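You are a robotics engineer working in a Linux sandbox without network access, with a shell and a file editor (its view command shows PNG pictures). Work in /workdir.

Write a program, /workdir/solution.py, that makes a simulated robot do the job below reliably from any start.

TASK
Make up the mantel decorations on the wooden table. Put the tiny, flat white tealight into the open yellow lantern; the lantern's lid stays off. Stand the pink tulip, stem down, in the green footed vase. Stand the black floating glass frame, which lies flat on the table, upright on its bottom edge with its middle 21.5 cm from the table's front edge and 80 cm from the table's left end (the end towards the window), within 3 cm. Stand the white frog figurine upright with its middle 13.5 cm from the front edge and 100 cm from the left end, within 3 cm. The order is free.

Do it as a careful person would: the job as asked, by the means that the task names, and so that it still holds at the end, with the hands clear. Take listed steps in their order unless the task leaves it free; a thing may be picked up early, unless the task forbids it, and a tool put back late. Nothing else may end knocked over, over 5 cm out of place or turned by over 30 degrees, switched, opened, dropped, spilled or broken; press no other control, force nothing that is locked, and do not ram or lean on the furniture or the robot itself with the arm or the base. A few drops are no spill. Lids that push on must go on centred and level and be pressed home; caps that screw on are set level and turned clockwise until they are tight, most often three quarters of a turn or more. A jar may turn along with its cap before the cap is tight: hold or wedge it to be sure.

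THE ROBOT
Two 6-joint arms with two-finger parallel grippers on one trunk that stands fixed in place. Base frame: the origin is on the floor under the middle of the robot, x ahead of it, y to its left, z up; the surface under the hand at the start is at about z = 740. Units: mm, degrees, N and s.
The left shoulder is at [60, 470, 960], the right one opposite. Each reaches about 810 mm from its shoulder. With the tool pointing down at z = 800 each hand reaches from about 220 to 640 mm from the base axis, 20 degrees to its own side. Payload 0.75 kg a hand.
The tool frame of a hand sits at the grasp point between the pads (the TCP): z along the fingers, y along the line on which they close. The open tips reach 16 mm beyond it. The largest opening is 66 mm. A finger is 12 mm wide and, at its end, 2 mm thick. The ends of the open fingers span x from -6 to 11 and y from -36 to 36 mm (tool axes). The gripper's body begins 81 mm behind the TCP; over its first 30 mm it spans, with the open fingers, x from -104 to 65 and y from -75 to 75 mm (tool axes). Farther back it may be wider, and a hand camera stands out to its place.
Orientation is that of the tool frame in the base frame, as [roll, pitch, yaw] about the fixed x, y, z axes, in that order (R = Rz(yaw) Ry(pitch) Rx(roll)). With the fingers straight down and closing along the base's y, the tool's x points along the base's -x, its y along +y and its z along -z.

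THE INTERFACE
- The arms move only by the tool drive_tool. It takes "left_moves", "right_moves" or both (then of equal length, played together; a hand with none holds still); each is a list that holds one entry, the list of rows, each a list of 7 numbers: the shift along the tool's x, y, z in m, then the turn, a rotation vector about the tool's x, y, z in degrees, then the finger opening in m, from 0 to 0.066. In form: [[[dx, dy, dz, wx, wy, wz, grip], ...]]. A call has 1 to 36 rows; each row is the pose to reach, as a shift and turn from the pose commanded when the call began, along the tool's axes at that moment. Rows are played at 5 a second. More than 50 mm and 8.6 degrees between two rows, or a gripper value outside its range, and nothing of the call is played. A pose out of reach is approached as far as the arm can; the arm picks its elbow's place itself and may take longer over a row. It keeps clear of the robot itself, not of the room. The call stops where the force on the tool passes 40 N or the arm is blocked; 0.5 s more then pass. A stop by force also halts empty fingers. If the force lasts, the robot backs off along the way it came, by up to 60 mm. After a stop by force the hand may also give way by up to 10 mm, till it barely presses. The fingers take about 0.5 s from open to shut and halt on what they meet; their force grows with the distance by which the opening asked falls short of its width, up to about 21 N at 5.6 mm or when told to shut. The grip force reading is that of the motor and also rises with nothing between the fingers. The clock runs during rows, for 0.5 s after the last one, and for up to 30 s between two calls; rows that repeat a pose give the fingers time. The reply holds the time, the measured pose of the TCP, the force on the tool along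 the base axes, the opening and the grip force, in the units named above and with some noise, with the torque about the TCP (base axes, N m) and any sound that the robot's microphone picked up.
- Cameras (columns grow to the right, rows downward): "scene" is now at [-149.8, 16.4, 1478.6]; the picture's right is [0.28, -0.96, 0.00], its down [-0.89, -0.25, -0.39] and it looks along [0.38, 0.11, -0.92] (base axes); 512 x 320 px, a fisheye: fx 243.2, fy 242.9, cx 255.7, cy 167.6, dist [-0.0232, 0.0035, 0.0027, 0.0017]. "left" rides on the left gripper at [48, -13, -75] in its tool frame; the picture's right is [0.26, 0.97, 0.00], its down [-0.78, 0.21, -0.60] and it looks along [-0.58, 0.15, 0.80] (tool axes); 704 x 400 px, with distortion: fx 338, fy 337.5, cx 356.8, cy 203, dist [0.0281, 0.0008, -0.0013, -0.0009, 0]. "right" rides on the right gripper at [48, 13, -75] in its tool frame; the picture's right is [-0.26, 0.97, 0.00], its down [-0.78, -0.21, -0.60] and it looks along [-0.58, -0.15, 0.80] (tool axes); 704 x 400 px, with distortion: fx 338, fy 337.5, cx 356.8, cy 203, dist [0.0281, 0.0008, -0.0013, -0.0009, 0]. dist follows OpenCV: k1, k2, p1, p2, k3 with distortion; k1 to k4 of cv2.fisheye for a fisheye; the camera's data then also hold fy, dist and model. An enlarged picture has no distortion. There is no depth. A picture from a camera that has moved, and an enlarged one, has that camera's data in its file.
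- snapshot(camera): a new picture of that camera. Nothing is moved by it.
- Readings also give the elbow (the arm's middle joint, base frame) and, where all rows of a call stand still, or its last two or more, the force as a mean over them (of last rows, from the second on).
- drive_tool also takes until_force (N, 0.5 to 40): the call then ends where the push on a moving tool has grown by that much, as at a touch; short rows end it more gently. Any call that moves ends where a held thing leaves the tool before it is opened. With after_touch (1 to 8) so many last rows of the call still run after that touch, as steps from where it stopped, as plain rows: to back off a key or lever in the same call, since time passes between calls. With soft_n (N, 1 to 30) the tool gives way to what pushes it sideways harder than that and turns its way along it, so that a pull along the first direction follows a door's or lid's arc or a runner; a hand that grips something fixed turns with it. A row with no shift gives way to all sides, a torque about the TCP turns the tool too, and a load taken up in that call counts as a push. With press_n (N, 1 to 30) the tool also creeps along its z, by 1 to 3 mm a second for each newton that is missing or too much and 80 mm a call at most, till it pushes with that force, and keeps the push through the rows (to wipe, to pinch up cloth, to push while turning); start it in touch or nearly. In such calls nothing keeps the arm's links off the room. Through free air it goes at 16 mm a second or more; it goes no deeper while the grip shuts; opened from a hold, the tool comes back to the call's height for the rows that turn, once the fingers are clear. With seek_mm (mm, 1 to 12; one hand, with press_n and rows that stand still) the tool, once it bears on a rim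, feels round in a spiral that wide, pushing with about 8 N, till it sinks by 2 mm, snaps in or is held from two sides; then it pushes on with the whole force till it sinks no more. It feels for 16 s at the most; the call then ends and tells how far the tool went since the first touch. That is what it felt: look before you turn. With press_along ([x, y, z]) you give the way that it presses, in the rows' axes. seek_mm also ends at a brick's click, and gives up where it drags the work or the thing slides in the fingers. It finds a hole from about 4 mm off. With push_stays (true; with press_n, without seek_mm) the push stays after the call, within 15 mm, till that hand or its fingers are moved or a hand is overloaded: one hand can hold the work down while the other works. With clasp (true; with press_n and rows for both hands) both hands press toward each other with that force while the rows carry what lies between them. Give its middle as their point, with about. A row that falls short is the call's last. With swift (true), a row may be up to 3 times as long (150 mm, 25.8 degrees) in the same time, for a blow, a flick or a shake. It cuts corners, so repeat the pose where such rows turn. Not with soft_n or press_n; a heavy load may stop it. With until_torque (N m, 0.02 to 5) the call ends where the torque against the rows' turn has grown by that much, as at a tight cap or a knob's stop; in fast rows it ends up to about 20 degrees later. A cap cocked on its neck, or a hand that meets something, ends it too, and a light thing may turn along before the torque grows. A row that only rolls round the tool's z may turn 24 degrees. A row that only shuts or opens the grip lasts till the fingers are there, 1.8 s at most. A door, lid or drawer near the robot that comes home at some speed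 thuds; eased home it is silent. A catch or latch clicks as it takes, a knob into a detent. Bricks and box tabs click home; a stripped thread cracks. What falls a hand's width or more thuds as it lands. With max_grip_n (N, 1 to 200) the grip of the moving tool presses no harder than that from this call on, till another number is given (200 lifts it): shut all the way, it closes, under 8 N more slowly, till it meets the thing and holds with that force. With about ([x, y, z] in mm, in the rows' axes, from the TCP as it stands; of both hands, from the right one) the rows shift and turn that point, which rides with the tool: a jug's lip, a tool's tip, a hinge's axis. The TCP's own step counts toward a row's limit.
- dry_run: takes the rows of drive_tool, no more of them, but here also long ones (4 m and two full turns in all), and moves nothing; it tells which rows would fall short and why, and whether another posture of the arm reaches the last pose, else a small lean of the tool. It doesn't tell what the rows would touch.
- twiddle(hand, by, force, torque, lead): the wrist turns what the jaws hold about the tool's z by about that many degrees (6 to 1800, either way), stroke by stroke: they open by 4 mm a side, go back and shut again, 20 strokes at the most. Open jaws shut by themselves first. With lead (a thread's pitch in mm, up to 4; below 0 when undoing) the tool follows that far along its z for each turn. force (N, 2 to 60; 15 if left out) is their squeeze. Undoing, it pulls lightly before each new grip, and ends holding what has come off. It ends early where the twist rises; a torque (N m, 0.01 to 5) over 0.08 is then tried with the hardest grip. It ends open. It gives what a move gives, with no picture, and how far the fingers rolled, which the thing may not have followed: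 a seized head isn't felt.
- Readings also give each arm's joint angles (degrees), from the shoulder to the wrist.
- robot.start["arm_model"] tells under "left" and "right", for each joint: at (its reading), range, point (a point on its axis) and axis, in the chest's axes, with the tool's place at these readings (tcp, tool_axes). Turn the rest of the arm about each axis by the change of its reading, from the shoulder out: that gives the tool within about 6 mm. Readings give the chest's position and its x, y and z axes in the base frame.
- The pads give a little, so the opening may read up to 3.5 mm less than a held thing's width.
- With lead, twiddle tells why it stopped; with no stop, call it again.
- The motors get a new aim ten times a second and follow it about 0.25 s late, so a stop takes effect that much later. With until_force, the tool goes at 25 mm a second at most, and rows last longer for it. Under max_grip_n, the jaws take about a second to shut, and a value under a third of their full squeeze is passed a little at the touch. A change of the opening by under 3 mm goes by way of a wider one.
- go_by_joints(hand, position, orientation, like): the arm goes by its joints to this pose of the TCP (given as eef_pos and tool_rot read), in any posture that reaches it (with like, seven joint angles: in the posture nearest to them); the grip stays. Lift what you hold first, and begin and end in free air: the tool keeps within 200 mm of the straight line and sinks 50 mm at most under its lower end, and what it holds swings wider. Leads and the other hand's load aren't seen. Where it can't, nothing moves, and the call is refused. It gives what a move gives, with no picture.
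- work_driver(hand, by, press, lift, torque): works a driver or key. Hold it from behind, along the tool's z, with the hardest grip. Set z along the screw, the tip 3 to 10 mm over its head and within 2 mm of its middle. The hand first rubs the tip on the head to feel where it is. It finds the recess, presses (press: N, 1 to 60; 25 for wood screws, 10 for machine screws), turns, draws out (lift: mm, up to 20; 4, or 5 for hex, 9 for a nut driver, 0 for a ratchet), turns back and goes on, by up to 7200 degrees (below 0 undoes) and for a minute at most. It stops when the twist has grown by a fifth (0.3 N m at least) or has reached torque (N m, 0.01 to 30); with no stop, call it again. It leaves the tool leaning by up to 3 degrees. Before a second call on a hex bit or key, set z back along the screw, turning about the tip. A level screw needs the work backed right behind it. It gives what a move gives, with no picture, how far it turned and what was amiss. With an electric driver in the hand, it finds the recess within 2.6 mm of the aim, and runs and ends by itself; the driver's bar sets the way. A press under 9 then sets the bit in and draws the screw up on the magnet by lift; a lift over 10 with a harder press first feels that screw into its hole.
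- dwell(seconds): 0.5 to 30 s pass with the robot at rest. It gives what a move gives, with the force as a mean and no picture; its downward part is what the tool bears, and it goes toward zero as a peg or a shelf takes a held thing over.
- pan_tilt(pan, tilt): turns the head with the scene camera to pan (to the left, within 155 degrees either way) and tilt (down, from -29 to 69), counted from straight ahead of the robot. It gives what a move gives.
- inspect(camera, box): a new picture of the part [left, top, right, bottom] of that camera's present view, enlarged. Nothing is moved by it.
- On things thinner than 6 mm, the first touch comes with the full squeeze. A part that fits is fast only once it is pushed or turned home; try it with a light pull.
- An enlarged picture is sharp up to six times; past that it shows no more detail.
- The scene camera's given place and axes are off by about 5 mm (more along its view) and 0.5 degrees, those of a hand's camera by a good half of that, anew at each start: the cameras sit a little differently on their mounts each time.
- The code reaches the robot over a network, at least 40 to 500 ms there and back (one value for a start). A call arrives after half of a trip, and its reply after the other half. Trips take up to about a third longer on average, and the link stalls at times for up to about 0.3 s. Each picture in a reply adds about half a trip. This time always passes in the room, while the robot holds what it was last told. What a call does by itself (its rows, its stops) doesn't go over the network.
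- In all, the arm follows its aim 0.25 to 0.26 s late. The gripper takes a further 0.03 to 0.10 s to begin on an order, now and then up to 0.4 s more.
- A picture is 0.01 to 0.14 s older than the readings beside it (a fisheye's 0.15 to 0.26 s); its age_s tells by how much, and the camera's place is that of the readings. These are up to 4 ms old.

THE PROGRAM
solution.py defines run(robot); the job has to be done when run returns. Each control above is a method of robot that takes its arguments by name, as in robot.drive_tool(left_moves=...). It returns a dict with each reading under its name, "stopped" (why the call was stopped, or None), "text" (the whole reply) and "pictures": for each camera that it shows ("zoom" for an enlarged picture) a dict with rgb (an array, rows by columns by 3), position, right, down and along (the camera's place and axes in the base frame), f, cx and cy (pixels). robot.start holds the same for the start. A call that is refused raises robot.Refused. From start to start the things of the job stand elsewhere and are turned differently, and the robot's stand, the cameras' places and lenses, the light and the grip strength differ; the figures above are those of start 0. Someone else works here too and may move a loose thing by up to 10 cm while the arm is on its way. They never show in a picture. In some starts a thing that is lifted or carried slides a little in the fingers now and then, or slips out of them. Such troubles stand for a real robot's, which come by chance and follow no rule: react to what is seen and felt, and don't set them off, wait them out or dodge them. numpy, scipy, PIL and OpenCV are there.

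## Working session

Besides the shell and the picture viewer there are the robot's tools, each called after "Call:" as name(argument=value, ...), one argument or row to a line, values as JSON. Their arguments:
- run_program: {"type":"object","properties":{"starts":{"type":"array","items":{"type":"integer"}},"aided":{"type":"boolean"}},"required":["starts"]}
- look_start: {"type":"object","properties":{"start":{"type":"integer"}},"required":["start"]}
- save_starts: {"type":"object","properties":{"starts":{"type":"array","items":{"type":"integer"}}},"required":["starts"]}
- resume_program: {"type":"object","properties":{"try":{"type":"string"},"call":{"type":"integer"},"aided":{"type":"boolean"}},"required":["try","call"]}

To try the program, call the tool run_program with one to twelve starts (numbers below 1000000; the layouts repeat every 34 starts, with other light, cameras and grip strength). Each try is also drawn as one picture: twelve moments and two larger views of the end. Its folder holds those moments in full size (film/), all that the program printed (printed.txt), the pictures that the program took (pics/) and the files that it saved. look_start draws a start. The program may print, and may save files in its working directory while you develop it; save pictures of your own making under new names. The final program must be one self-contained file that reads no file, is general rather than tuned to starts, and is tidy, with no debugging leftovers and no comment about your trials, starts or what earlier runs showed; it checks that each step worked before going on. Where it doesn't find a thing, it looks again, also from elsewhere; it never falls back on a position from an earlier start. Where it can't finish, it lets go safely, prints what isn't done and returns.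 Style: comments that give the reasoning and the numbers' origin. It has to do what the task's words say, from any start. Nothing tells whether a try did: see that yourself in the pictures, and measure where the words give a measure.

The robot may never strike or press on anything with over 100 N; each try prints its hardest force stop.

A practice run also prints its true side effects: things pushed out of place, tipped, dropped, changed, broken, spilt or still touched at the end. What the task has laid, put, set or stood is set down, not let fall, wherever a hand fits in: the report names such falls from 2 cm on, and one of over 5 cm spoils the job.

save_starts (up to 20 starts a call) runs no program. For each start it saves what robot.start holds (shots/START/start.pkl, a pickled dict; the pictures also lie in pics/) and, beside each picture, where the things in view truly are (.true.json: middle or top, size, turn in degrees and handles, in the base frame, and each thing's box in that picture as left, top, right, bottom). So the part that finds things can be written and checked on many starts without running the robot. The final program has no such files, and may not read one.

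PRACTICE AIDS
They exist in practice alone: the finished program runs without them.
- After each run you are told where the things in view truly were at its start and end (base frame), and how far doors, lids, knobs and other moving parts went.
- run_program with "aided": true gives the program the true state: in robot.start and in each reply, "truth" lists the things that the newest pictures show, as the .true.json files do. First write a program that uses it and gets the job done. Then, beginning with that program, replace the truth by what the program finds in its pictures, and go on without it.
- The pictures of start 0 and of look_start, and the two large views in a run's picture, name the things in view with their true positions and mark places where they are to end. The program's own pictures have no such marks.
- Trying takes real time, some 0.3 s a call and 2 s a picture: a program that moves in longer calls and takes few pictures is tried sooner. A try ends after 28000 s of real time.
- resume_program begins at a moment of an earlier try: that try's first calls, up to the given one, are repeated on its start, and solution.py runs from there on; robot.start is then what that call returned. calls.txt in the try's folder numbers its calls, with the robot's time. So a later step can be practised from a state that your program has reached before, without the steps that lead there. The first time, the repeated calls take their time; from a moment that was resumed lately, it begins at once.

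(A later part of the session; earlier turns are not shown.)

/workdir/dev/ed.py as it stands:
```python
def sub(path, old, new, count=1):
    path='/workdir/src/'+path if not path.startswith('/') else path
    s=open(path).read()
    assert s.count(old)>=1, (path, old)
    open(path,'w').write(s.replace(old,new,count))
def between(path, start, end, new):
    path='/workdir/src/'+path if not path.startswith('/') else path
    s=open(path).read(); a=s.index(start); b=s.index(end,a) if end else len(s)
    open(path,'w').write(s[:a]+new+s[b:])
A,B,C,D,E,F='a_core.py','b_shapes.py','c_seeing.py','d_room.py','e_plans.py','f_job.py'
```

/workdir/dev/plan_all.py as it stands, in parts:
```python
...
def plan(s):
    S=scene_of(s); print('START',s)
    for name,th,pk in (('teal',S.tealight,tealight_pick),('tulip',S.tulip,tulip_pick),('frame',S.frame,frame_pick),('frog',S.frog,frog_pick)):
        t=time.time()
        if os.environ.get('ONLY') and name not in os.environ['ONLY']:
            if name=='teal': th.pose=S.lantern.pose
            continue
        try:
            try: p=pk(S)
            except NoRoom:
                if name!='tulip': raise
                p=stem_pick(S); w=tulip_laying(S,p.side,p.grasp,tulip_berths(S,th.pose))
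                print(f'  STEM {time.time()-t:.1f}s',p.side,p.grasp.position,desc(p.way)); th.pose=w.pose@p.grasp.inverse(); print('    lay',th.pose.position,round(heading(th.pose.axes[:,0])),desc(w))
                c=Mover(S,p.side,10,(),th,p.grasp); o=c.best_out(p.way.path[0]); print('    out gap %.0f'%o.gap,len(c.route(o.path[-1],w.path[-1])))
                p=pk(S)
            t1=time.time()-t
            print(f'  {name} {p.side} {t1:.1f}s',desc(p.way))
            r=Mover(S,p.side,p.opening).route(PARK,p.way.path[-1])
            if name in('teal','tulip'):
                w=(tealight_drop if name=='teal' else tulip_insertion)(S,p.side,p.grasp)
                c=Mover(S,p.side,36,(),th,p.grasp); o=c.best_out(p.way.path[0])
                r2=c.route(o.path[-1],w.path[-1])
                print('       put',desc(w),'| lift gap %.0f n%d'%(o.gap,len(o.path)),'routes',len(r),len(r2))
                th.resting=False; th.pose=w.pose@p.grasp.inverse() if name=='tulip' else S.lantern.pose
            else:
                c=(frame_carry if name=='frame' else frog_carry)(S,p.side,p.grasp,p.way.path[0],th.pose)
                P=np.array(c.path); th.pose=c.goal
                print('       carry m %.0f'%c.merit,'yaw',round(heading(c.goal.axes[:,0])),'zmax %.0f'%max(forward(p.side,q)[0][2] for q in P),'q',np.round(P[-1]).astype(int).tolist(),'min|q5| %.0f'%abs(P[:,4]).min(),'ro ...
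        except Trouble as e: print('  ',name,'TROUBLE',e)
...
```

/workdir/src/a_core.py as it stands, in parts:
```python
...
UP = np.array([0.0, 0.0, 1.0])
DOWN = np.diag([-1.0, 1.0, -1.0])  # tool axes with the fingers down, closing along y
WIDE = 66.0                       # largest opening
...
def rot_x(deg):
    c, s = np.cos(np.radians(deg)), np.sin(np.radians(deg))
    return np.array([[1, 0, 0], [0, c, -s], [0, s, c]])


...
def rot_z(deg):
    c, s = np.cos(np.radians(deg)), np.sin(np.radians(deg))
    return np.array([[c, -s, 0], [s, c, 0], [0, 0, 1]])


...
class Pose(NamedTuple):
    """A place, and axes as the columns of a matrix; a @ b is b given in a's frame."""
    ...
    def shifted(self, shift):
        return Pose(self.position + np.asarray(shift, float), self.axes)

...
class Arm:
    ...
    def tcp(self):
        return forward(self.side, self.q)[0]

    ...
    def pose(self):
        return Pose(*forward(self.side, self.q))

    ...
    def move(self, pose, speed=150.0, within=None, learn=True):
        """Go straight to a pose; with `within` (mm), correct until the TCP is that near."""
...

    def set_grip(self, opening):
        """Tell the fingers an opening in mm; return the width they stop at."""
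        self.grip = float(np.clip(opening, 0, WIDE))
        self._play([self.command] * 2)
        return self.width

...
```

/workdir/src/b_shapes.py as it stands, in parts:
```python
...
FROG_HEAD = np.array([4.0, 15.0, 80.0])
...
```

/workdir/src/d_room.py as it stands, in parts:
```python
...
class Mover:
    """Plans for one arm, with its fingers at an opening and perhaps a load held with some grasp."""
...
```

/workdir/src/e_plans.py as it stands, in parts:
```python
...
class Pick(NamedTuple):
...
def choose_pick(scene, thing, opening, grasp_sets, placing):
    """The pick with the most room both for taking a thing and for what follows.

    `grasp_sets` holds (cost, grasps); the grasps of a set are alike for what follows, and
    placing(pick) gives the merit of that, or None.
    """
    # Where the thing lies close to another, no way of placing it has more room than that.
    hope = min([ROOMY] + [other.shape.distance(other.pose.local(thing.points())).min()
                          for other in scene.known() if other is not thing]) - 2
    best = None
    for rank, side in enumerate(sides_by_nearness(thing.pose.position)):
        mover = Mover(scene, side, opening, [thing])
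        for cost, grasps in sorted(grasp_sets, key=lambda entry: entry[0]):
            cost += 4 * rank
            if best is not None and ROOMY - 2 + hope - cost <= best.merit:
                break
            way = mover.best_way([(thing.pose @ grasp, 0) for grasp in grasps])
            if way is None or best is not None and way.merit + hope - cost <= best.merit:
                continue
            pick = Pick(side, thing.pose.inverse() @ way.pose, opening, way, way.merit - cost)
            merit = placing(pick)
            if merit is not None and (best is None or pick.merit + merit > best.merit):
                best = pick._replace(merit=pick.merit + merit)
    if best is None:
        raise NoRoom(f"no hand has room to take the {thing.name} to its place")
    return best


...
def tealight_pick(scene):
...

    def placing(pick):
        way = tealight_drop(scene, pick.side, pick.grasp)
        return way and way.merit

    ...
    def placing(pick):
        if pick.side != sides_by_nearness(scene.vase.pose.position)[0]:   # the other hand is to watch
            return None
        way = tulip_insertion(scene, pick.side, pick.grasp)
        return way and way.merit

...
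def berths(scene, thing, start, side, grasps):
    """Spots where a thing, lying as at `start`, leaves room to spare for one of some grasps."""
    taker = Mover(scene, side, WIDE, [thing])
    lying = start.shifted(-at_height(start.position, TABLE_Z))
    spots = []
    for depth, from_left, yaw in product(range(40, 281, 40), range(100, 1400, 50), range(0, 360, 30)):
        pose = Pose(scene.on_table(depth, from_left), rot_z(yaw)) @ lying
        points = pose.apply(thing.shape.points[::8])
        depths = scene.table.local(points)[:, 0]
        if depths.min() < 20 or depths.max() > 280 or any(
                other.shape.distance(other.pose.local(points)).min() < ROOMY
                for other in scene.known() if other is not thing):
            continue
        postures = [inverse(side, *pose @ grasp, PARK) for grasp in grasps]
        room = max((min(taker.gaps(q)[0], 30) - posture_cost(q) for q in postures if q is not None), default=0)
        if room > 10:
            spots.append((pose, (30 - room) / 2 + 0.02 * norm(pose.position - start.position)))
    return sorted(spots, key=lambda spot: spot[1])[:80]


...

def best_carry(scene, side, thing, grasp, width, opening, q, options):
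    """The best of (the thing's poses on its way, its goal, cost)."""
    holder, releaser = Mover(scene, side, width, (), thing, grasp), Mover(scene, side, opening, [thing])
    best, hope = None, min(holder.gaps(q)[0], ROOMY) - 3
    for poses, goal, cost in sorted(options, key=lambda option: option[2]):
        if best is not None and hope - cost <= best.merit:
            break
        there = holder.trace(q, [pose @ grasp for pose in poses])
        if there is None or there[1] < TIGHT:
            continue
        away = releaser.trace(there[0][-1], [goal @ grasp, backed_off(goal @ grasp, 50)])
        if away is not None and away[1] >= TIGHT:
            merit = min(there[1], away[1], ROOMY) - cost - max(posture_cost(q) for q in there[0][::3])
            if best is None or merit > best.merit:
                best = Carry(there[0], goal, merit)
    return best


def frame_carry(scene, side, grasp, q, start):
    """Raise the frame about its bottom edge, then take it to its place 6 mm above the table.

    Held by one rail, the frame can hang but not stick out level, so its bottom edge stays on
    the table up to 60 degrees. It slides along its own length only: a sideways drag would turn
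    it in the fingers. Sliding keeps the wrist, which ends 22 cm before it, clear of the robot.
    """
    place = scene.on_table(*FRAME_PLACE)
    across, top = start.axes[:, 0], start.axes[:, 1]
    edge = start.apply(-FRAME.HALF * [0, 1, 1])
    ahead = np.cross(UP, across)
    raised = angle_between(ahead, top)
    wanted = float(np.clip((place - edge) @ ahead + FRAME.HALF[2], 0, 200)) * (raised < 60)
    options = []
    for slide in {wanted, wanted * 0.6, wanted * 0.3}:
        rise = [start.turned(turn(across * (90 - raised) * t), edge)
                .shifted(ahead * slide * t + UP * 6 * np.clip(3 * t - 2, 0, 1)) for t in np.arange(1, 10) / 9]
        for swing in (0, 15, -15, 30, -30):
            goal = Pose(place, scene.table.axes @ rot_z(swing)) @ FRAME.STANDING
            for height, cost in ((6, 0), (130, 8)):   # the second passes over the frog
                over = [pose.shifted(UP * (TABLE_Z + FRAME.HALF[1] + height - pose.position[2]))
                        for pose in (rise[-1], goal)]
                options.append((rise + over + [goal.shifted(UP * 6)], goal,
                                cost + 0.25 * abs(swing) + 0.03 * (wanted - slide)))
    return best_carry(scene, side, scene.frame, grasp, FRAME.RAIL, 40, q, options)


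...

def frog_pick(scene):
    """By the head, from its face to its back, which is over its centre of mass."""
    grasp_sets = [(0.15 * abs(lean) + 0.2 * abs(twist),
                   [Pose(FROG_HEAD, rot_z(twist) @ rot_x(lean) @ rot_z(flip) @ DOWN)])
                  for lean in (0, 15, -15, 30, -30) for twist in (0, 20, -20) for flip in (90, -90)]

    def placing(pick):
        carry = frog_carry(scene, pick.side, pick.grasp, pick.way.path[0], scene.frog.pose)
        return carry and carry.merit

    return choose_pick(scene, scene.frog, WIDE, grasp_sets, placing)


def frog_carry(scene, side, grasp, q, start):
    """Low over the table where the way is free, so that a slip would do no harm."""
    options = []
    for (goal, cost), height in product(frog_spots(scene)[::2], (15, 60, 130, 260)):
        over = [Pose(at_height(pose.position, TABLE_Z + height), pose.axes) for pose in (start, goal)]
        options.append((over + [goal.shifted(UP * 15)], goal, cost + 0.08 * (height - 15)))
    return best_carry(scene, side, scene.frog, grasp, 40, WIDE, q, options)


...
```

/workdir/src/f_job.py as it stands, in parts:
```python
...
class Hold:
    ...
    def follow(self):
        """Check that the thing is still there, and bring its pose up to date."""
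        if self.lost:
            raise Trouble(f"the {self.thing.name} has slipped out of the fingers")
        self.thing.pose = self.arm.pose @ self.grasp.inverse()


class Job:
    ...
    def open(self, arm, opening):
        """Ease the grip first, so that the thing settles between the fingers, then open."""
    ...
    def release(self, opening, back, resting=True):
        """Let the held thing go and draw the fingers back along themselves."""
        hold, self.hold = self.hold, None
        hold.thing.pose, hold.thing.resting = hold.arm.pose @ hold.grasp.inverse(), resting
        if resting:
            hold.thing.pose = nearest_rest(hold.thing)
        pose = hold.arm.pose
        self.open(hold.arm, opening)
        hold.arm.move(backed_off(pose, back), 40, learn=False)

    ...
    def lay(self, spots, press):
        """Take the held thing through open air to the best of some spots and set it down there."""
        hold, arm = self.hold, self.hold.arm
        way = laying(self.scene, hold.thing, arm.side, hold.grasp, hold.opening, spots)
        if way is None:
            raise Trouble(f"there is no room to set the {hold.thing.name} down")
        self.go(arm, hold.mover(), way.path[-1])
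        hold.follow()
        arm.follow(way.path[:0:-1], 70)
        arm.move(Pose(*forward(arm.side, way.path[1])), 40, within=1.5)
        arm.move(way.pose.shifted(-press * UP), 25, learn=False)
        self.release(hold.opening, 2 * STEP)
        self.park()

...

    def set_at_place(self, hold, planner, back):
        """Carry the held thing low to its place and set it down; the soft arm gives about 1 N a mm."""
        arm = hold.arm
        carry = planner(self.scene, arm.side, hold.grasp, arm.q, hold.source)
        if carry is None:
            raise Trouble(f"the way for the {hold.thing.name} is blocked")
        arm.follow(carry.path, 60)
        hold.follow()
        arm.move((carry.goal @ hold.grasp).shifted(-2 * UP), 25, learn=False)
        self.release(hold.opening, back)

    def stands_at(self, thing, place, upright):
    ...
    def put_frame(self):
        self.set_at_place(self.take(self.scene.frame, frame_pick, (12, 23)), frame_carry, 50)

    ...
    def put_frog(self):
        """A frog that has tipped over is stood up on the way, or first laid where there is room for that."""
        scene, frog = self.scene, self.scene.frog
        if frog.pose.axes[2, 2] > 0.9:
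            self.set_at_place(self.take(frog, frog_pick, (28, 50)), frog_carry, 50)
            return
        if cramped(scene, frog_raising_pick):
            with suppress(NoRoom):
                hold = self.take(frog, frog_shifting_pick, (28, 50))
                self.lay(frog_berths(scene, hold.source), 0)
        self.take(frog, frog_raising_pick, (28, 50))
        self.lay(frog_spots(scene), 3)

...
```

View /workdir/pics/a.png

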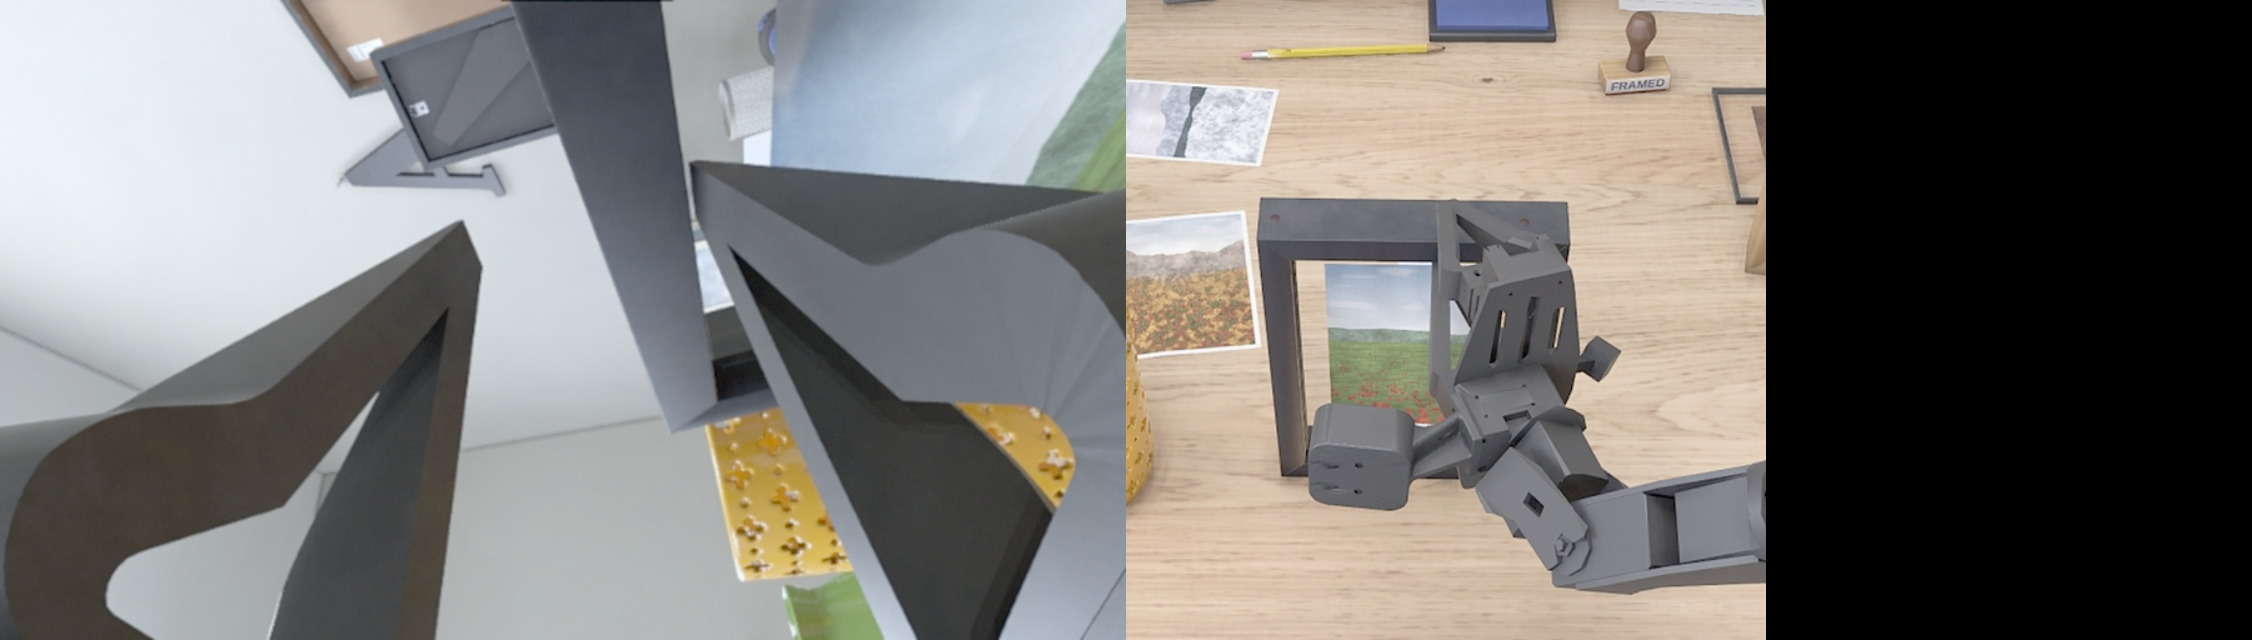

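```bash
cd /workdir && for s in 105 128 106 107 108 109 110; do echo == $s; grep -E "truth (floating|frog|footed|ceramic)|held (frame|frog)|TROUBLE|STOPPED|False \(..s|follow miss|held_tulip|real|take " runs/020_start$s/log.txt | grep -v "no hand\|_done" | cut -c1-175; done; python - <<'E'
import pickle,glob,numpy as np
np.set_printoptions(precision=1,suppress=True)
for s in (104,106,109):
    last=None
    for f in sorted(glob.glob(f'/workdir/runs/020_start{s}/look_*.pkl')):
        d=pickle.load(open(f,'rb')); x=np.r_[d['cal'][1]['right'][2]]
        if last is None or abs(x-last).max()>0.25: print(s,f[-7:-4],x)
        last=x
E
```

```text
== 105
  187 #81   take  -> left w 36.4 grasp [-1.8 -1.2 19.6] (62s)
  246 #122   take  -> left w 1.7 grasp [-168.6   -2.3   10.2] (40s)
  301 #148   take  -> left w 14.8 grasp [ 2.   7.9 -2.2] (48s)
  320 #156     held_tulip was [ 409.3  365.6 1087.1] true [[400.0, 374.0, 1089.0], 2] -> mid [ 405.1  367.5 1087.2] tilt 2 (7s)
  325 #162     held_tulip was [ 409.8  363.3 1074.3] true [[400.0, 372.0, 1076.0], 2] -> mid [ 405.7  366.  1074.4] tilt 2 (6s)
  378 #197   take  -> right w 16.4 grasp [  2.  106.   18.4] (36s)
  391 #199      held frame in tool [ -7.9 102.6  19.2] tilt 1 w 16.4 z 959
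  415 #213        truth frog figurine [443.0, -425.0, 790.0] -> [493.0, -430.0, 790.0] yaw -100.0 tilt 0
  416 #216    come_in frog gap 18 tilt 0 n10 q[8, 21, 110, 0, 49, -82] miss [-0.3 -0.9 48.1] F [ 2.7 -0.7  5.9] -> False (14s)
  547 #332  real 1102
== 128
  219 #77   take  -> left w 36.8 grasp [-2.1  3.6 20. ] (59s)
  232 #82      follow miss left [ 0.4  0.1 -0.2  0.2 -0.   0. ] F [ 26.5 -25.2  10.1] q [44. 42. 34.  1. 84. -1.]
  236 #86       follow miss left [ 0.3 -0.4  0.9 -0.  -0.5  0.2] F [ 24.6 -22.2   7.2] q [44. 42. 36.  0. 81. -1.]
  237 #87       follow miss left [-0.2  0.1 -0.1 -0.   0.2 -0.2] F [-24.6  21.9 -11.5] q [43. 43. 35.  0. 82. -2.]
  296 #120   take  -> left w 1.6 grasp [-167.6    2.    10.2] (43s)
  364 #148   take  -> left w 13.5 grasp [-0.   3.9 -1.4] (57s)
  383 #156     held_tulip was [ 526.5  308.3 1088.9] true [[507.0, 317.0, 1085.0], 4] -> mid [ 514.7  311.1 1089.6] tilt 6 (9s)
  383 #156    look_at_tulip  -> False (12s)
  383 #156   come_in vase gap 18 tilt 87 n13 q[16, 8, 133, -12, -48, 7] miss [  0.4   1.9 190.9] F [ 1.2 -1.8  5.3] -> False (12s)
  390 #161     held_tulip was [ 530.9  305.9 1089.9] true [[523.0, 311.0, 1085.0], 2] -> mid [ 530.3  305.2 1089.9] tilt 1 (9s)
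  398 #169     held_tulip was [ 531.   307.3 1073.9] true [[523.0, 312.0, 1070.0], 2] -> mid [ 531.   307.3 1073.9] tilt 0 (9s)
  460 #197   take  -> right w 16.4 grasp [ -0.5 104.9  18.4] (45s)
  476 #199      held frame in tool [ -3.9 104.6  17.8] tilt 3 w 16.2 z 959
  485 #204       truth floating frame [519.0, -153.0, 854.0] -> [516.0, -153.0, 854.0] yaw 89.0 tilt 0
  512 #219   take  -> right w 34.6 grasp [ 4.6 14.9 79.5] (33s)
  516 #220      held frog in tool [11.9  5.9 29.6] tilt 2 w 34.6 z 834
  563 #242  real 956
== 106
  193 #77   take  -> left w 36.4 grasp [ 0.7 -1.6 20.3] (55s)
  208 #85       follow miss left [-0.1 -0.4 -0.  -0.1 -0.5 -0. ] F [ 21.6 -15.1   7.4] q [30. 28. 59.  0. 81.  0.]
  249 #115   take  -> left w 4.3 grasp [-148.6   -9.6    8.1] (33s)
  303 #144   take  -> left w 13.5 grasp [-1.9 -1.1  2.4] (37s)
  324 #153     held_tulip was [ 402.8  461.  1086.6] true [[402.0, 460.0, 1085.0], 2] -> mid [ 401.6  460.5 1086.7] tilt 1 (6s)
  330 #161     held_tulip was [ 404.4  460.8 1076.3] true [[404.0, 460.0, 1074.0], 1] -> mid [ 403.2  460.2 1076.3] tilt 0 (8s)
  387 #194        follow miss right [ 0.2  0.   0.2  0.  -0.6 -0. ] F [-24.8 -13.3   3.6] q [ 28.  58.  53.  20.  61. -70.]
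  389 #195   take  -> right w 16.3 grasp [  2.9 104.7  18.9] (39s)
  407 #198      held frame in tool [  3.1 104.9  21.1] tilt 1 w 16.4 z 959
  445 #223       truth frog figurine [474.0, -459.0, 790.0] -> [471.0, -459.0, 790.0] yaw -87.0 tilt 5
  445 #223   take  -> right w 34.2 grasp [ 4.  17.1 78.1] (37s)
  451 #224      held frog in tool [19.8  9.5 28.2] tilt 6 w 34.2 z 829
  458 #228       truth frog figurine [433.0, -206.0, 790.0] -> [430.0, -208.0, 790.0] yaw -89.0 tilt 0
  491 #246  real 857
== 107
  230 #77   take  -> left w 36.7 grasp [-0.8  0.4 18. ] (56s)
  319 #118   take  -> left w 17.4 grasp [-5.8 -1.2  5.2] (51s)
  350 #128     held_tulip was [ 395.4  495.9 1085.2] true [[393.0, 506.0, 1082.0], 4] -> mid [ 396.2  506.1 1085.6] tilt 6 (9s)
  350 #128    look_at_tulip  -> False (12s)
  350 #128   come_in vase gap 17 tilt 107 n13 q[-40, 21, 138, 98, 106, 21] miss [  1.2   1.1 187.2] F [-3.6 -3.8  2.2] -> False (12s)
  356 #133     held_tulip was [ 392.6  495.8 1090.5] true [[389.0, 495.0, 1087.0], 2] -> mid [ 392.6  495.8 1090.5] tilt 1 (9s)
  362 #138     held_tulip was [ 392.5  494.9 1074.1] true [[387.0, 493.0, 1070.0], 3] -> mid [ 391.4  494.4 1074.1] tilt 1 (8s)
  431 #169   take  -> right w 16.6 grasp [  0.8 106.1  20.3] (40s)
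  446 #171      held frame in tool [  3.6 101.5  22.4] tilt 0 w 16.4 z 956
  478 #185        truth frog figurine [419.0, -322.0, 790.0] -> [354.0, -375.0, 773.0] yaw -76.0 tilt 100
  482 #190    come_in frog gap 18 tilt 0 n6 q[25, 22, 108, 0, 49, -66] miss [ 0.5  0.1 49.4] F [-7.4 -3.9 -4.5] -> False (23s)
  482 #191   take TROUBLE the frog has tipped over
  482 #191  put_frog TROUBLE the frog has tipped over
  536 #218   take  -> right w 36.6 grasp [ 6.3 14.9 78.1] (41s)
  540 #219       held frog in tool [ 28.6 -13.   -2.7] tilt 99 w 36.6 z 953
  554 #221       held frog in tool [ 30.9 -14.3   0.9] tilt 9 w 36.9 z 865
  562 #225        truth frog figurine [339.0, -207.0, 792.0] -> [337.0, -212.0, 790.0] yaw -29.0 tilt 4
  565 #227        truth frog figurine [337.0, -212.0, 790.0] -> [335.0, -215.0, 790.0] yaw -29.0 tilt 0
  610 #245  real 997
== 108
   38 #24     truth ceramic lantern [440.0, 150.0, 848.0] -> [405.0, 73.0, 848.0] yaw 20.0 tilt 0
  176 #73   take  -> left w 36.0 grasp [ 0.2  0.7 18.4] (39s)
  186 #78       follow miss left [-0.1  0.  -0.1 -0.4  0.2  0.1] F [ 23.3 -25.8   8.7] q [49. 37. 44. -1. 99.  4.]
  190 #82       follow miss left [-0.   0.1 -0.1 -0.2  0.1 -0. ] F [ 18.6 -19.8   5.6] q [49. 37. 52. -0. 92.  4.]
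  196 #87      follow miss left [ 0.1  0.4  0.1  0.1 -0.1  0.3] F [-19.1  21.3 -11.5] q [ 49.  39.  40.  -0. 102.   4.]
  225 #109   take  -> left w 15.1 grasp [-5.2  5.3  5. ] (35s)
  245 #118     held_tulip was [ 511.3  406.6 1087.2] true [[512.0, 408.0, 1079.0], 1] -> mid [ 510.   406.7 1087.2] tilt 1 (6s)
  250 #126     held_tulip was [ 509.2  399.7 1077.7] true [[510.0, 402.0, 1071.0], 0] -> mid [ 507.9  399.8 1077.7] tilt 1 (5s)
  295 #147       follow miss right [ 0.7 -0.1  0.3  0.1 -0.6  0.8] F [-23.3 -12.4   1.5] q [ 27.  49.  55.  10.  71. -65.]
  299 #152        follow miss right [-0.  -0.   0.   0.   0.1  0.2] F [25.6 10.5 -5.6] q [ 26.  50.  56.  10.  69. -66.]
  307 #160   take  -> right w 16.5 grasp [  0.8 105.4  22.5] (31s)
  323 #163      held frame in tool [  3.1 106.6  21.7] tilt 3 w 16.2 z 962
  330 #168       truth floating frame [515.0, -51.0, 854.0] -> [512.0, -52.0, 854.0] yaw 105.0 tilt 0
  355 #186   take  -> right w 34.9 grasp [ 3.5 15.4 79.3] (30s)
  358 #187      held frog in tool [15.1  5.5 29.2] tilt 2 w 34.5 z 833
  397 #209  real 711
== 109
  206 #81   take  -> left w 36.3 grasp [-2.7  1.  16.9] (57s)
  273 #119   take  -> left w 14.8 grasp [ 3.  -0.1  4.8] (42s)
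  292 #127     held_tulip was [ 525.   433.9 1088.6] true [[520.0, 436.0, 1082.0], 3] -> mid [ 519.3  435.  1088.8] tilt 4 (7s)
  292 #127    look_at_tulip  -> False (10s)
  292 #127   come_in vase gap 18 tilt 107 n13 q[-9, 21, 134, -32, -86, 13] miss [  1.7  -0.2 190.6] F [13.2  0.8 -1.1] -> False (10s)
  306 #133     held_tulip was [ 526.7  433.4 1089. ] true [[529.0, 433.0, 1082.0], 1] -> mid [ 527.2  432.7 1089. ] tilt 0 (7s)
  312 #140     held_tulip was [ 524.4  429.2 1073.6] true [[526.0, 428.0, 1066.0], 0] -> mid [ 524.8  428.6 1073.6] tilt 0 (8s)
  372 #172   take  -> right w 16.3 grasp [  1.1 106.9  20.6] (31s)
  388 #174      held frame in tool [  2.4 104.5  21.1] tilt 2 w 16.3 z 960
  422 #194       truth frog figurine [432.0, -444.0, 790.0] -> [429.0, -444.0, 790.0] yaw -88.0 tilt 2
  422 #194   take  -> right w 34.7 grasp [ 4.5 15.4 80. ] (31s)
  427 #195      held frog in tool [17.5  7.6 29.6] tilt 2 w 34.8 z 832
  475 #217  real 820
== 110
  209 #75   take  -> left w 36.9 grasp [ 2.4 -0.6 20.3] (48s)
  222 #80       follow miss left [-0.4  0.1  0.3 -0.3 -0.1 -0.2] F [ 23.6 -18.5   7. ] q [36. 39. 43. -1. 88.  6.]
  230 #87       follow miss left [-0.2  0.7 -1.3  0.   0.6 -0.1] F [ 23.8 -18.6   6.4] q [36. 38. 49. -1. 82.  7.]
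  231 #88       follow miss left [ 0.2  0.   0.4  0.  -0.5 -0.1] F [ 26.3 -18.9   5.4] q [37. 38. 51. -1. 81.  7.]
  242 #95      follow miss left [ 0.3 -0.1  0.4 -0.2 -0.1 -0.1] F [-25.2  17.3 -11.7] q [37. 39. 38. -1. 92.  7.]
  292 #122   take  -> left w 16.6 grasp [-1.8  7.3  9.1] (43s)
  311 #130     held_tulip was [ 488.9  417.7 1088.7] true [[478.0, 421.0, 1083.0], 1] -> mid [ 484.   417.6 1088.8] tilt 3 (8s)
  311 #130    look_at_tulip  -> False (10s)
  311 #130   come_in vase gap 18 tilt 108 n13 q[-20, 36, 104, 94, 110, -137] miss [ -0.4  -0.4 190.8] F [-1.7 -1.3  2.7] -> False (10s)
  316 #135     held_tulip was [ 489.3  416.  1089.3] true [[483.0, 420.0, 1084.0], 2] -> mid [ 488.4  416.2 1089.3] tilt 1 (8s)
  321 #140     held_tulip was [ 489.   418.6 1074.5] true [[483.0, 421.0, 1068.0], 2] -> mid [ 488.4  419.  1074.5] tilt 0 (9s)
  371 #161       follow miss right [ 0.8  0.1  0.1  0.1 -0.3  0.3] F [-23.2 -12.7   1.5] q [ 27.  50.  53.  10.  72. -66.]
  378 #167        follow miss right [-0.1 -0.5  0.1  0.1 -0.5 -0. ] F [27.6 13.5 -2.9] q [ 26.  51.  55.  10.  70. -66.]
  384 #172        follow miss right [-0.1 -0.2  0.3  0.  -0.1  0.3] F [27.6 13.5 -5.5] q [ 26.  54.  56.  10.  66. -67.]
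  388 #175   take  -> right w 16.4 grasp [  0.1 104.8  20.5] (43s)
  405 #177      held frame in tool [  0.4 106.5  17. ] tilt 2 w 16.3 z 961
  414 #182       truth floating frame [517.0, -50.0, 854.0] -> [514.0, -50.0, 854.0] yaw 90.0 tilt 0
  443 #197   take  -> right w 35.0 grasp [ 3.8 14.6 80.7] (37s)
  446 #198      held frog in tool [14.1  9.4 30.6] tilt 2 w 34.8 z 835
  496 #220  real 849
104 051 [ 0.2 -0.1 -0.   0.1 -0.   0.3]
104 149 [ 0.2 -0.2  0.1 -0.2  0.   0.3]
104 176 [-0.2 -0.1  0.  -0.3  0.1 -0.1]
104 180 [-0.   0.1 -0.1 -0.1 -0.2 -0.2]
104 186 [-0.1 -0.1  0.3 -0.1 -0.2 -0.1]
104 203 [ 0.3  0.2  0.3  0.1 -0.2  0.1]
104 287 [-0.1 -0.1  0.2 -0.2 -0.1 -0. ]
104 349 [-0.4 -0.2  0.  -0.1  0.  -0.3]
106 051 [-0.3 -0.3 -0.   0.2 -0.1 -0.1]
106 150 [-0.1  0.1 -0.1 -0.1 -0.1 -0. ]
106 183 [-0.1  0.2 -0.3 -0.2  0.1 -0. ]
106 188 [-0.1  0.1  0.  -0.1  0.1  0. ]
106 210 [ 0.1  0.3 -0.2  0.1 -0.   0.2]
106 232 [ 0.2 -0.1 -0.1 -0.2 -0.   0.2]
106 241 [ 0.2  0.2 -0.3 -0.2  0.1  0.1]
109 051 [-0.2 -0.3  0.   0.  -0.  -0.2]
109 163 [ 0.   0.2 -0.4 -0.1  0.3  0. ]
109 168 [ 0.   0.1 -0.1 -0.3  0.2  0.1]
109 181 [ 0.1 -0.2  0.2  0.1  0.  -0.1]
109 186 [ 0.2  0.1  0.   0.  -0.1  0.3]
109 203 [-0.2  0.  -0.1  0.1  0.2  0.1]
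109 212 [ 0.1  0.1  0.  -0.  -0.1  0. ]
109 216 [-0.5 -0.1 -0.1 -0.  -0.1 -0.3]
```

```bash
cd /workdir && python - <<'E'
exec(open('dev/ed.py').read())
sub(A,'''    def set_grip(self''','''    def lower(self, pose):
        """Go down to a pose, or press gently on what is in the way.

        Friction can hold a loaded arm back by a centimetre, so the aim goes on by up to 12 mm
        while the TCP is too high. The soft arm gives about 1 N a mm.
        """
        for beyond in (0, 4, 8, 12):
            self.move(pose.shifted(-beyond * UP), 25, learn=False)
            if self.tcp[2] < pose.position[2] + 1.5:
                return

    def relax(self):
        """Neither press nor bear a load any more, so that the hand stays put when it opens."""
        self.drift = np.zeros(6)
        self.follow([self.q], learn=False)

    def set_grip(self''')
sub(F,'''        pose = hold.arm.pose
        self.open(hold.arm, opening)''','''        pose = hold.arm.pose
        hold.arm.relax()
        self.open(hold.arm, opening)''')
sub(F,'''        arm.move(way.pose.shifted(-press * UP), 25, learn=False)
''','''        arm.lower(way.pose.shifted(-press * UP))
''')
sub(F,'''    def set_at_place(self, hold, planner, back):
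        """Carry the held thing low to its place and set it down; the soft arm gives about 1 N a mm."""''','''    def set_at_place(self, hold, planner):
        """Carry the held thing low to its place and set it down."""''')
sub(F,'''        arm.move((carry.goal @ hold.grasp).shifted(-2 * UP), 25, learn=False)
        self.release(hold.opening, back)
''','''        arm.lower((carry.goal @ hold.grasp).shifted(-3 * UP))
        self.release(WIDE, 50)
''')
sub(F,'frame_carry, 50)','frame_carry)'); sub(F,'frog_carry, 50)','frog_carry)')
sub(E,'def best_carry(scene, side, thing, grasp, width, opening, q, options):','def best_carry(scene, side, thing, grasp, width, q, options):')
sub(E,'Mover(scene, side, opening, [thing])\n    best, hope','Mover(scene, side, WIDE, [thing])\n    best, hope')
sub(E,'FRAME.RAIL, 40, q, options)','FRAME.RAIL, q, options)'); sub(E,'grasp, 40, WIDE, q, options)','grasp, 40, q, options)')
between(E,'def frog_pick(','    def placing(pick):\n        carry = frog_carry','''def frog_pick(scene):
    """By the round head, which is over its centre of mass; best from above, and from the face to the back."""
    grasp_sets = [(0.15 * abs(lean) + min(0.2 * abs(twist), 5),
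                   [Pose(FROG_HEAD, rot_z(twist) @ rot_x(lean) @ rot_z(flip) @ DOWN)])
                  for lean in range(-60, 61, 15) for twist in (0, 20, -20, 90, 55, -55) for flip in (90, -90)]

''')
E
cat dev/plan_all.py dev/plan_frog.py; cat dev/common.py | head -30
```

```text
exec(open('/workdir/dev/off.py').read())
import json,time
class FakeEyes:
    class whole: position=np.array([-133,0,1492.])
def scene_of(s):
    th={}
    for c in ['scene','left','right']:
        for t in json.load(open(f'/workdir/shots/{s}/pics/000_{c}.true.json'))['things']: th.setdefault(t['name'],t)
    t=th['framing table']; t=np.array(t.get('top',t.get('centre')),float)
    S=Scene.__new__(Scene); S.eyes=FakeEyes
    S.things=[Thing("lantern", LANTERN), Thing("lid", LID), Thing("vase", VASE), Thing("frame", FRAME),Thing("frog", FROG), Thing("tulip", TULIP), Thing("tealight", TEALIGHT)]
    S.lantern,lid,S.vase,S.frame,S.frog,S.tulip,S.tealight=S.things
    S.table=Pose(t+[-320,900,0])
    P=lambda n:Pose(at_height(th[n]['centre'],740))
    S.lantern.pose=P('ceramic lantern');S.vase.pose=P('footed vase');S.tealight.pose=P('tealight');S.frog.pose=P('frog figurine')
    lid.pose=Pose(t+[-175,755,0]); S.frame.pose=Pose(t+[-171,-30,0])@FRAME.FLAT
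    S.tulip.pose=Pose(t+[-159+105,411,0])@TULIP.rests[0]
    return S
def desc(w): 
    z=w.pose.axes[:,2]
    return f"gap {w.gap:.0f} m {w.merit:.0f} tilt {angle_between(z,-UP):.0f} hd {heading(z):.0f} xh {heading(w.pose.axes[:,0]):.0f} z {w.pose.position[2]:.0f} n{len(w.path)} q {np.round(w.path[0]).astype(int).tolist()}"
def plan(s):
    S=scene_of(s); print('START',s)
    for name,th,pk in (('teal',S.tealight,tealight_pick),('tulip',S.tulip,tulip_pick),('frame',S.frame,frame_pick),('frog',S.frog,frog_pick)):
        t=time.time()
        if os.environ.get('ONLY') and name not in os.environ['ONLY']:
            if name=='teal': th.pose=S.lantern.pose
            continue
        try:
            try: p=pk(S)
            except NoRoom:
                if name!='tulip': raise
                p=stem_pick(S); w=tulip_laying(S,p.side,p.grasp,tulip_berths(S,th.pose))
                print(f'  STEM {time.time()-t:.1f}s',p.side,p.grasp.position,desc(p.way)); th.pose=w.pose@p.grasp.inverse(); print('    lay',th.pose.position,round(heading(th.pose.axes[:,0])),desc(w))
                c=Mover(S,p.side,10,(),th,p.grasp); o=c.best_out(p.way.path[0]); print('    out gap %.0f'%o.gap,len(c.route(o.path[-1],w.path[-1])))
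                p=pk(S)
            t1=time.time()-t
            print(f'  {name} {p.side} {t1:.1f}s',desc(p.way))
            r=Mover(S,p.side,p.opening).route(PARK,p.way.path[-1])
            if name in('teal','tulip'):
                w=(tealight_drop if name=='teal' else tulip_insertion)(S,p.side,p.grasp)
                c=Mover(S,p.side,36,(),th,p.grasp); o=c.best_out(p.way.path[0])
                r2=c.route(o.path[-1],w.path[-1])
                print('       put',desc(w),'| lift gap %.0f n%d'%(o.gap,len(o.path)),'routes',len(r),len(r2))
                th.resting=False; th.pose=w.pose@p.grasp.inverse() if name=='tulip' else S.lantern.pose
            else:
                c=(frame_carry if name=='frame' else frog_carry)(S,p.side,p.grasp,p.way.path[0],th.pose)
                P=np.array(c.path); th.pose=c.goal
                print('       carry m %.0f'%c.merit,'yaw',round(heading(c.goal.axes[:,0])),'zmax %.0f'%max(forward(p.side,q)[0][2] for q in P),'q',np.round(P[-1]).astype(int).tolist(),'min|q5| %.0f'%abs(P[:,4]).min(),'route',len(r))
        except Trouble as e: print('  ',name,'TROUBLE',e)
if __name__=='__main__':
    for s in map(int,sys.argv[1:]): plan(s)
__name__='x'; exec(open('/workdir/dev/plan_all.py').read())
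rng=np.random.default_rng(int(sys.argv[1]))
for s in map(int,sys.argv[2:]):
    S=scene_of(s); S.frame.pose=Pose(S.on_table(*FRAME_PLACE))@FRAME.STANDING; S.tealight.pose=S.lantern.pose; S.tulip.pose=Pose(S.vase.pose.position+UP*261,rot_y(-90))
    p0=S.frog.pose.position
    while True:
        S.frog.pose=Pose(p0+rot_z(rng.uniform(0,360))@[rng.uniform(50,100),0,0]+[25,0,0],rot_z(rng.uniform(-30,30)))@FROG.rests[1]
        P=S.table.local(S.frog.points())*[1,-1,1]
        if P[:,0].min()>10 and min(to_box(P,*np.array([a,b,(-100,h)],float).T).min() for a,b,h in KEEP_OUT)>0 and FRAME.distance(S.frame.pose.local(S.frog.points())).min()>0: break
    t=time.time(); print('   frog',S.table.local(S.frog.pose.apply(FROG_HEAD)).round(),round(heading(S.frog.pose.axes[:,2])),'front',S.table.position[0],end=' ')
    try:
        if cramped(S,frog_raising_pick):
            p=frog_shifting_pick(S); w=laying(S,S.frog,p.side,p.grasp,WIDE,frog_berths(S,S.frog.pose)); m=Mover(S,p.side,42,(),S.frog,p.grasp)
            r=m.route(m.best_out(p.way.path[0]).path[-1],w.path[-1]); S.frog.pose=w.pose@p.grasp.inverse()
            print('\n     SHIFT',p.side,desc(p.way),'\n        ->',S.table.local(S.frog.pose.apply(FROG_HEAD)).round(),round(heading(S.frog.pose.axes[:,2])),desc(w),len(r),'zmax %.0f'%max(forward(p.side,q)[0][2] for q in r))
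        p=frog_raising_pick(S); w=laying(S,S.frog,p.side,p.grasp,WIDE,frog_spots(S)); m=Mover(S,p.side,42,(),S.frog,p.grasp)
        r=m.route(m.best_out(p.way.path[0]).path[-1],w.path[-1])
        print('     %.0fs'%(time.time()-t),p.side,desc(p.way),'\n        ->',round(heading((w.pose@p.grasp.inverse()).axes[:,0])),desc(w),len(r),'zmax %.0f'%max(forward(p.side,q)[0][2] for q in r))
    except Trouble as e: print('%.0fs'%(time.time()-t),'TROUBLE',e)
import pickle, time, sys
np.set_printoptions(linewidth=200,suppress=True,precision=1)
def setup(robot, sides=('left','right')):
    arms={s:Arm(robot,s) for s in MIRROR}
    for a in arms.values():
        a.anchor(); a.follow(joint_line(a.q,PARK))
    eyes=Eyes(robot,arms); eyes.survey()
    for s in sides:
        a=arms[s]
        for tcp,lean,spin in SIGHTS[s]:
            q=inverse(s,np.array(tcp,float),turn(lean)@rot_z(spin)@DOWN,a.q)
            if q is None: print('no ik',tcp); continue
            a.follow(joint_line(a.q,q))
            ok=eyes.sight(a,eyes.hand(a))
            if not ok: print('no sight',s,tcp)
        a.follow(joint_line(a.q,PARK))
    print('rms',eyes.calibrate(),'head',eyes.error,[(a.zero,a.mount,a.drift) for a in arms.values()])
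    return arms,eyes
def truth(robot):
    r=robot.snapshot(camera='scene'); return {t['name']:t for t in r.get('truth',[])}
def show(robot,*names):
    T=truth(robot)
    for n in T:
        if any(k in n for k in names): print('   T',n,T[n].get('centre'),'yaw',T[n]['yaw'],'tilt',T[n].get('tilt'),T[n].get('foot_top_z'))
    return T
def goto(a,tcp,R):
    q=inverse(a.side,np.array(tcp,float),R,a.q); a.follow(joint_line(a.q,q))
def vd(v): return dict(v.__dict__)
```

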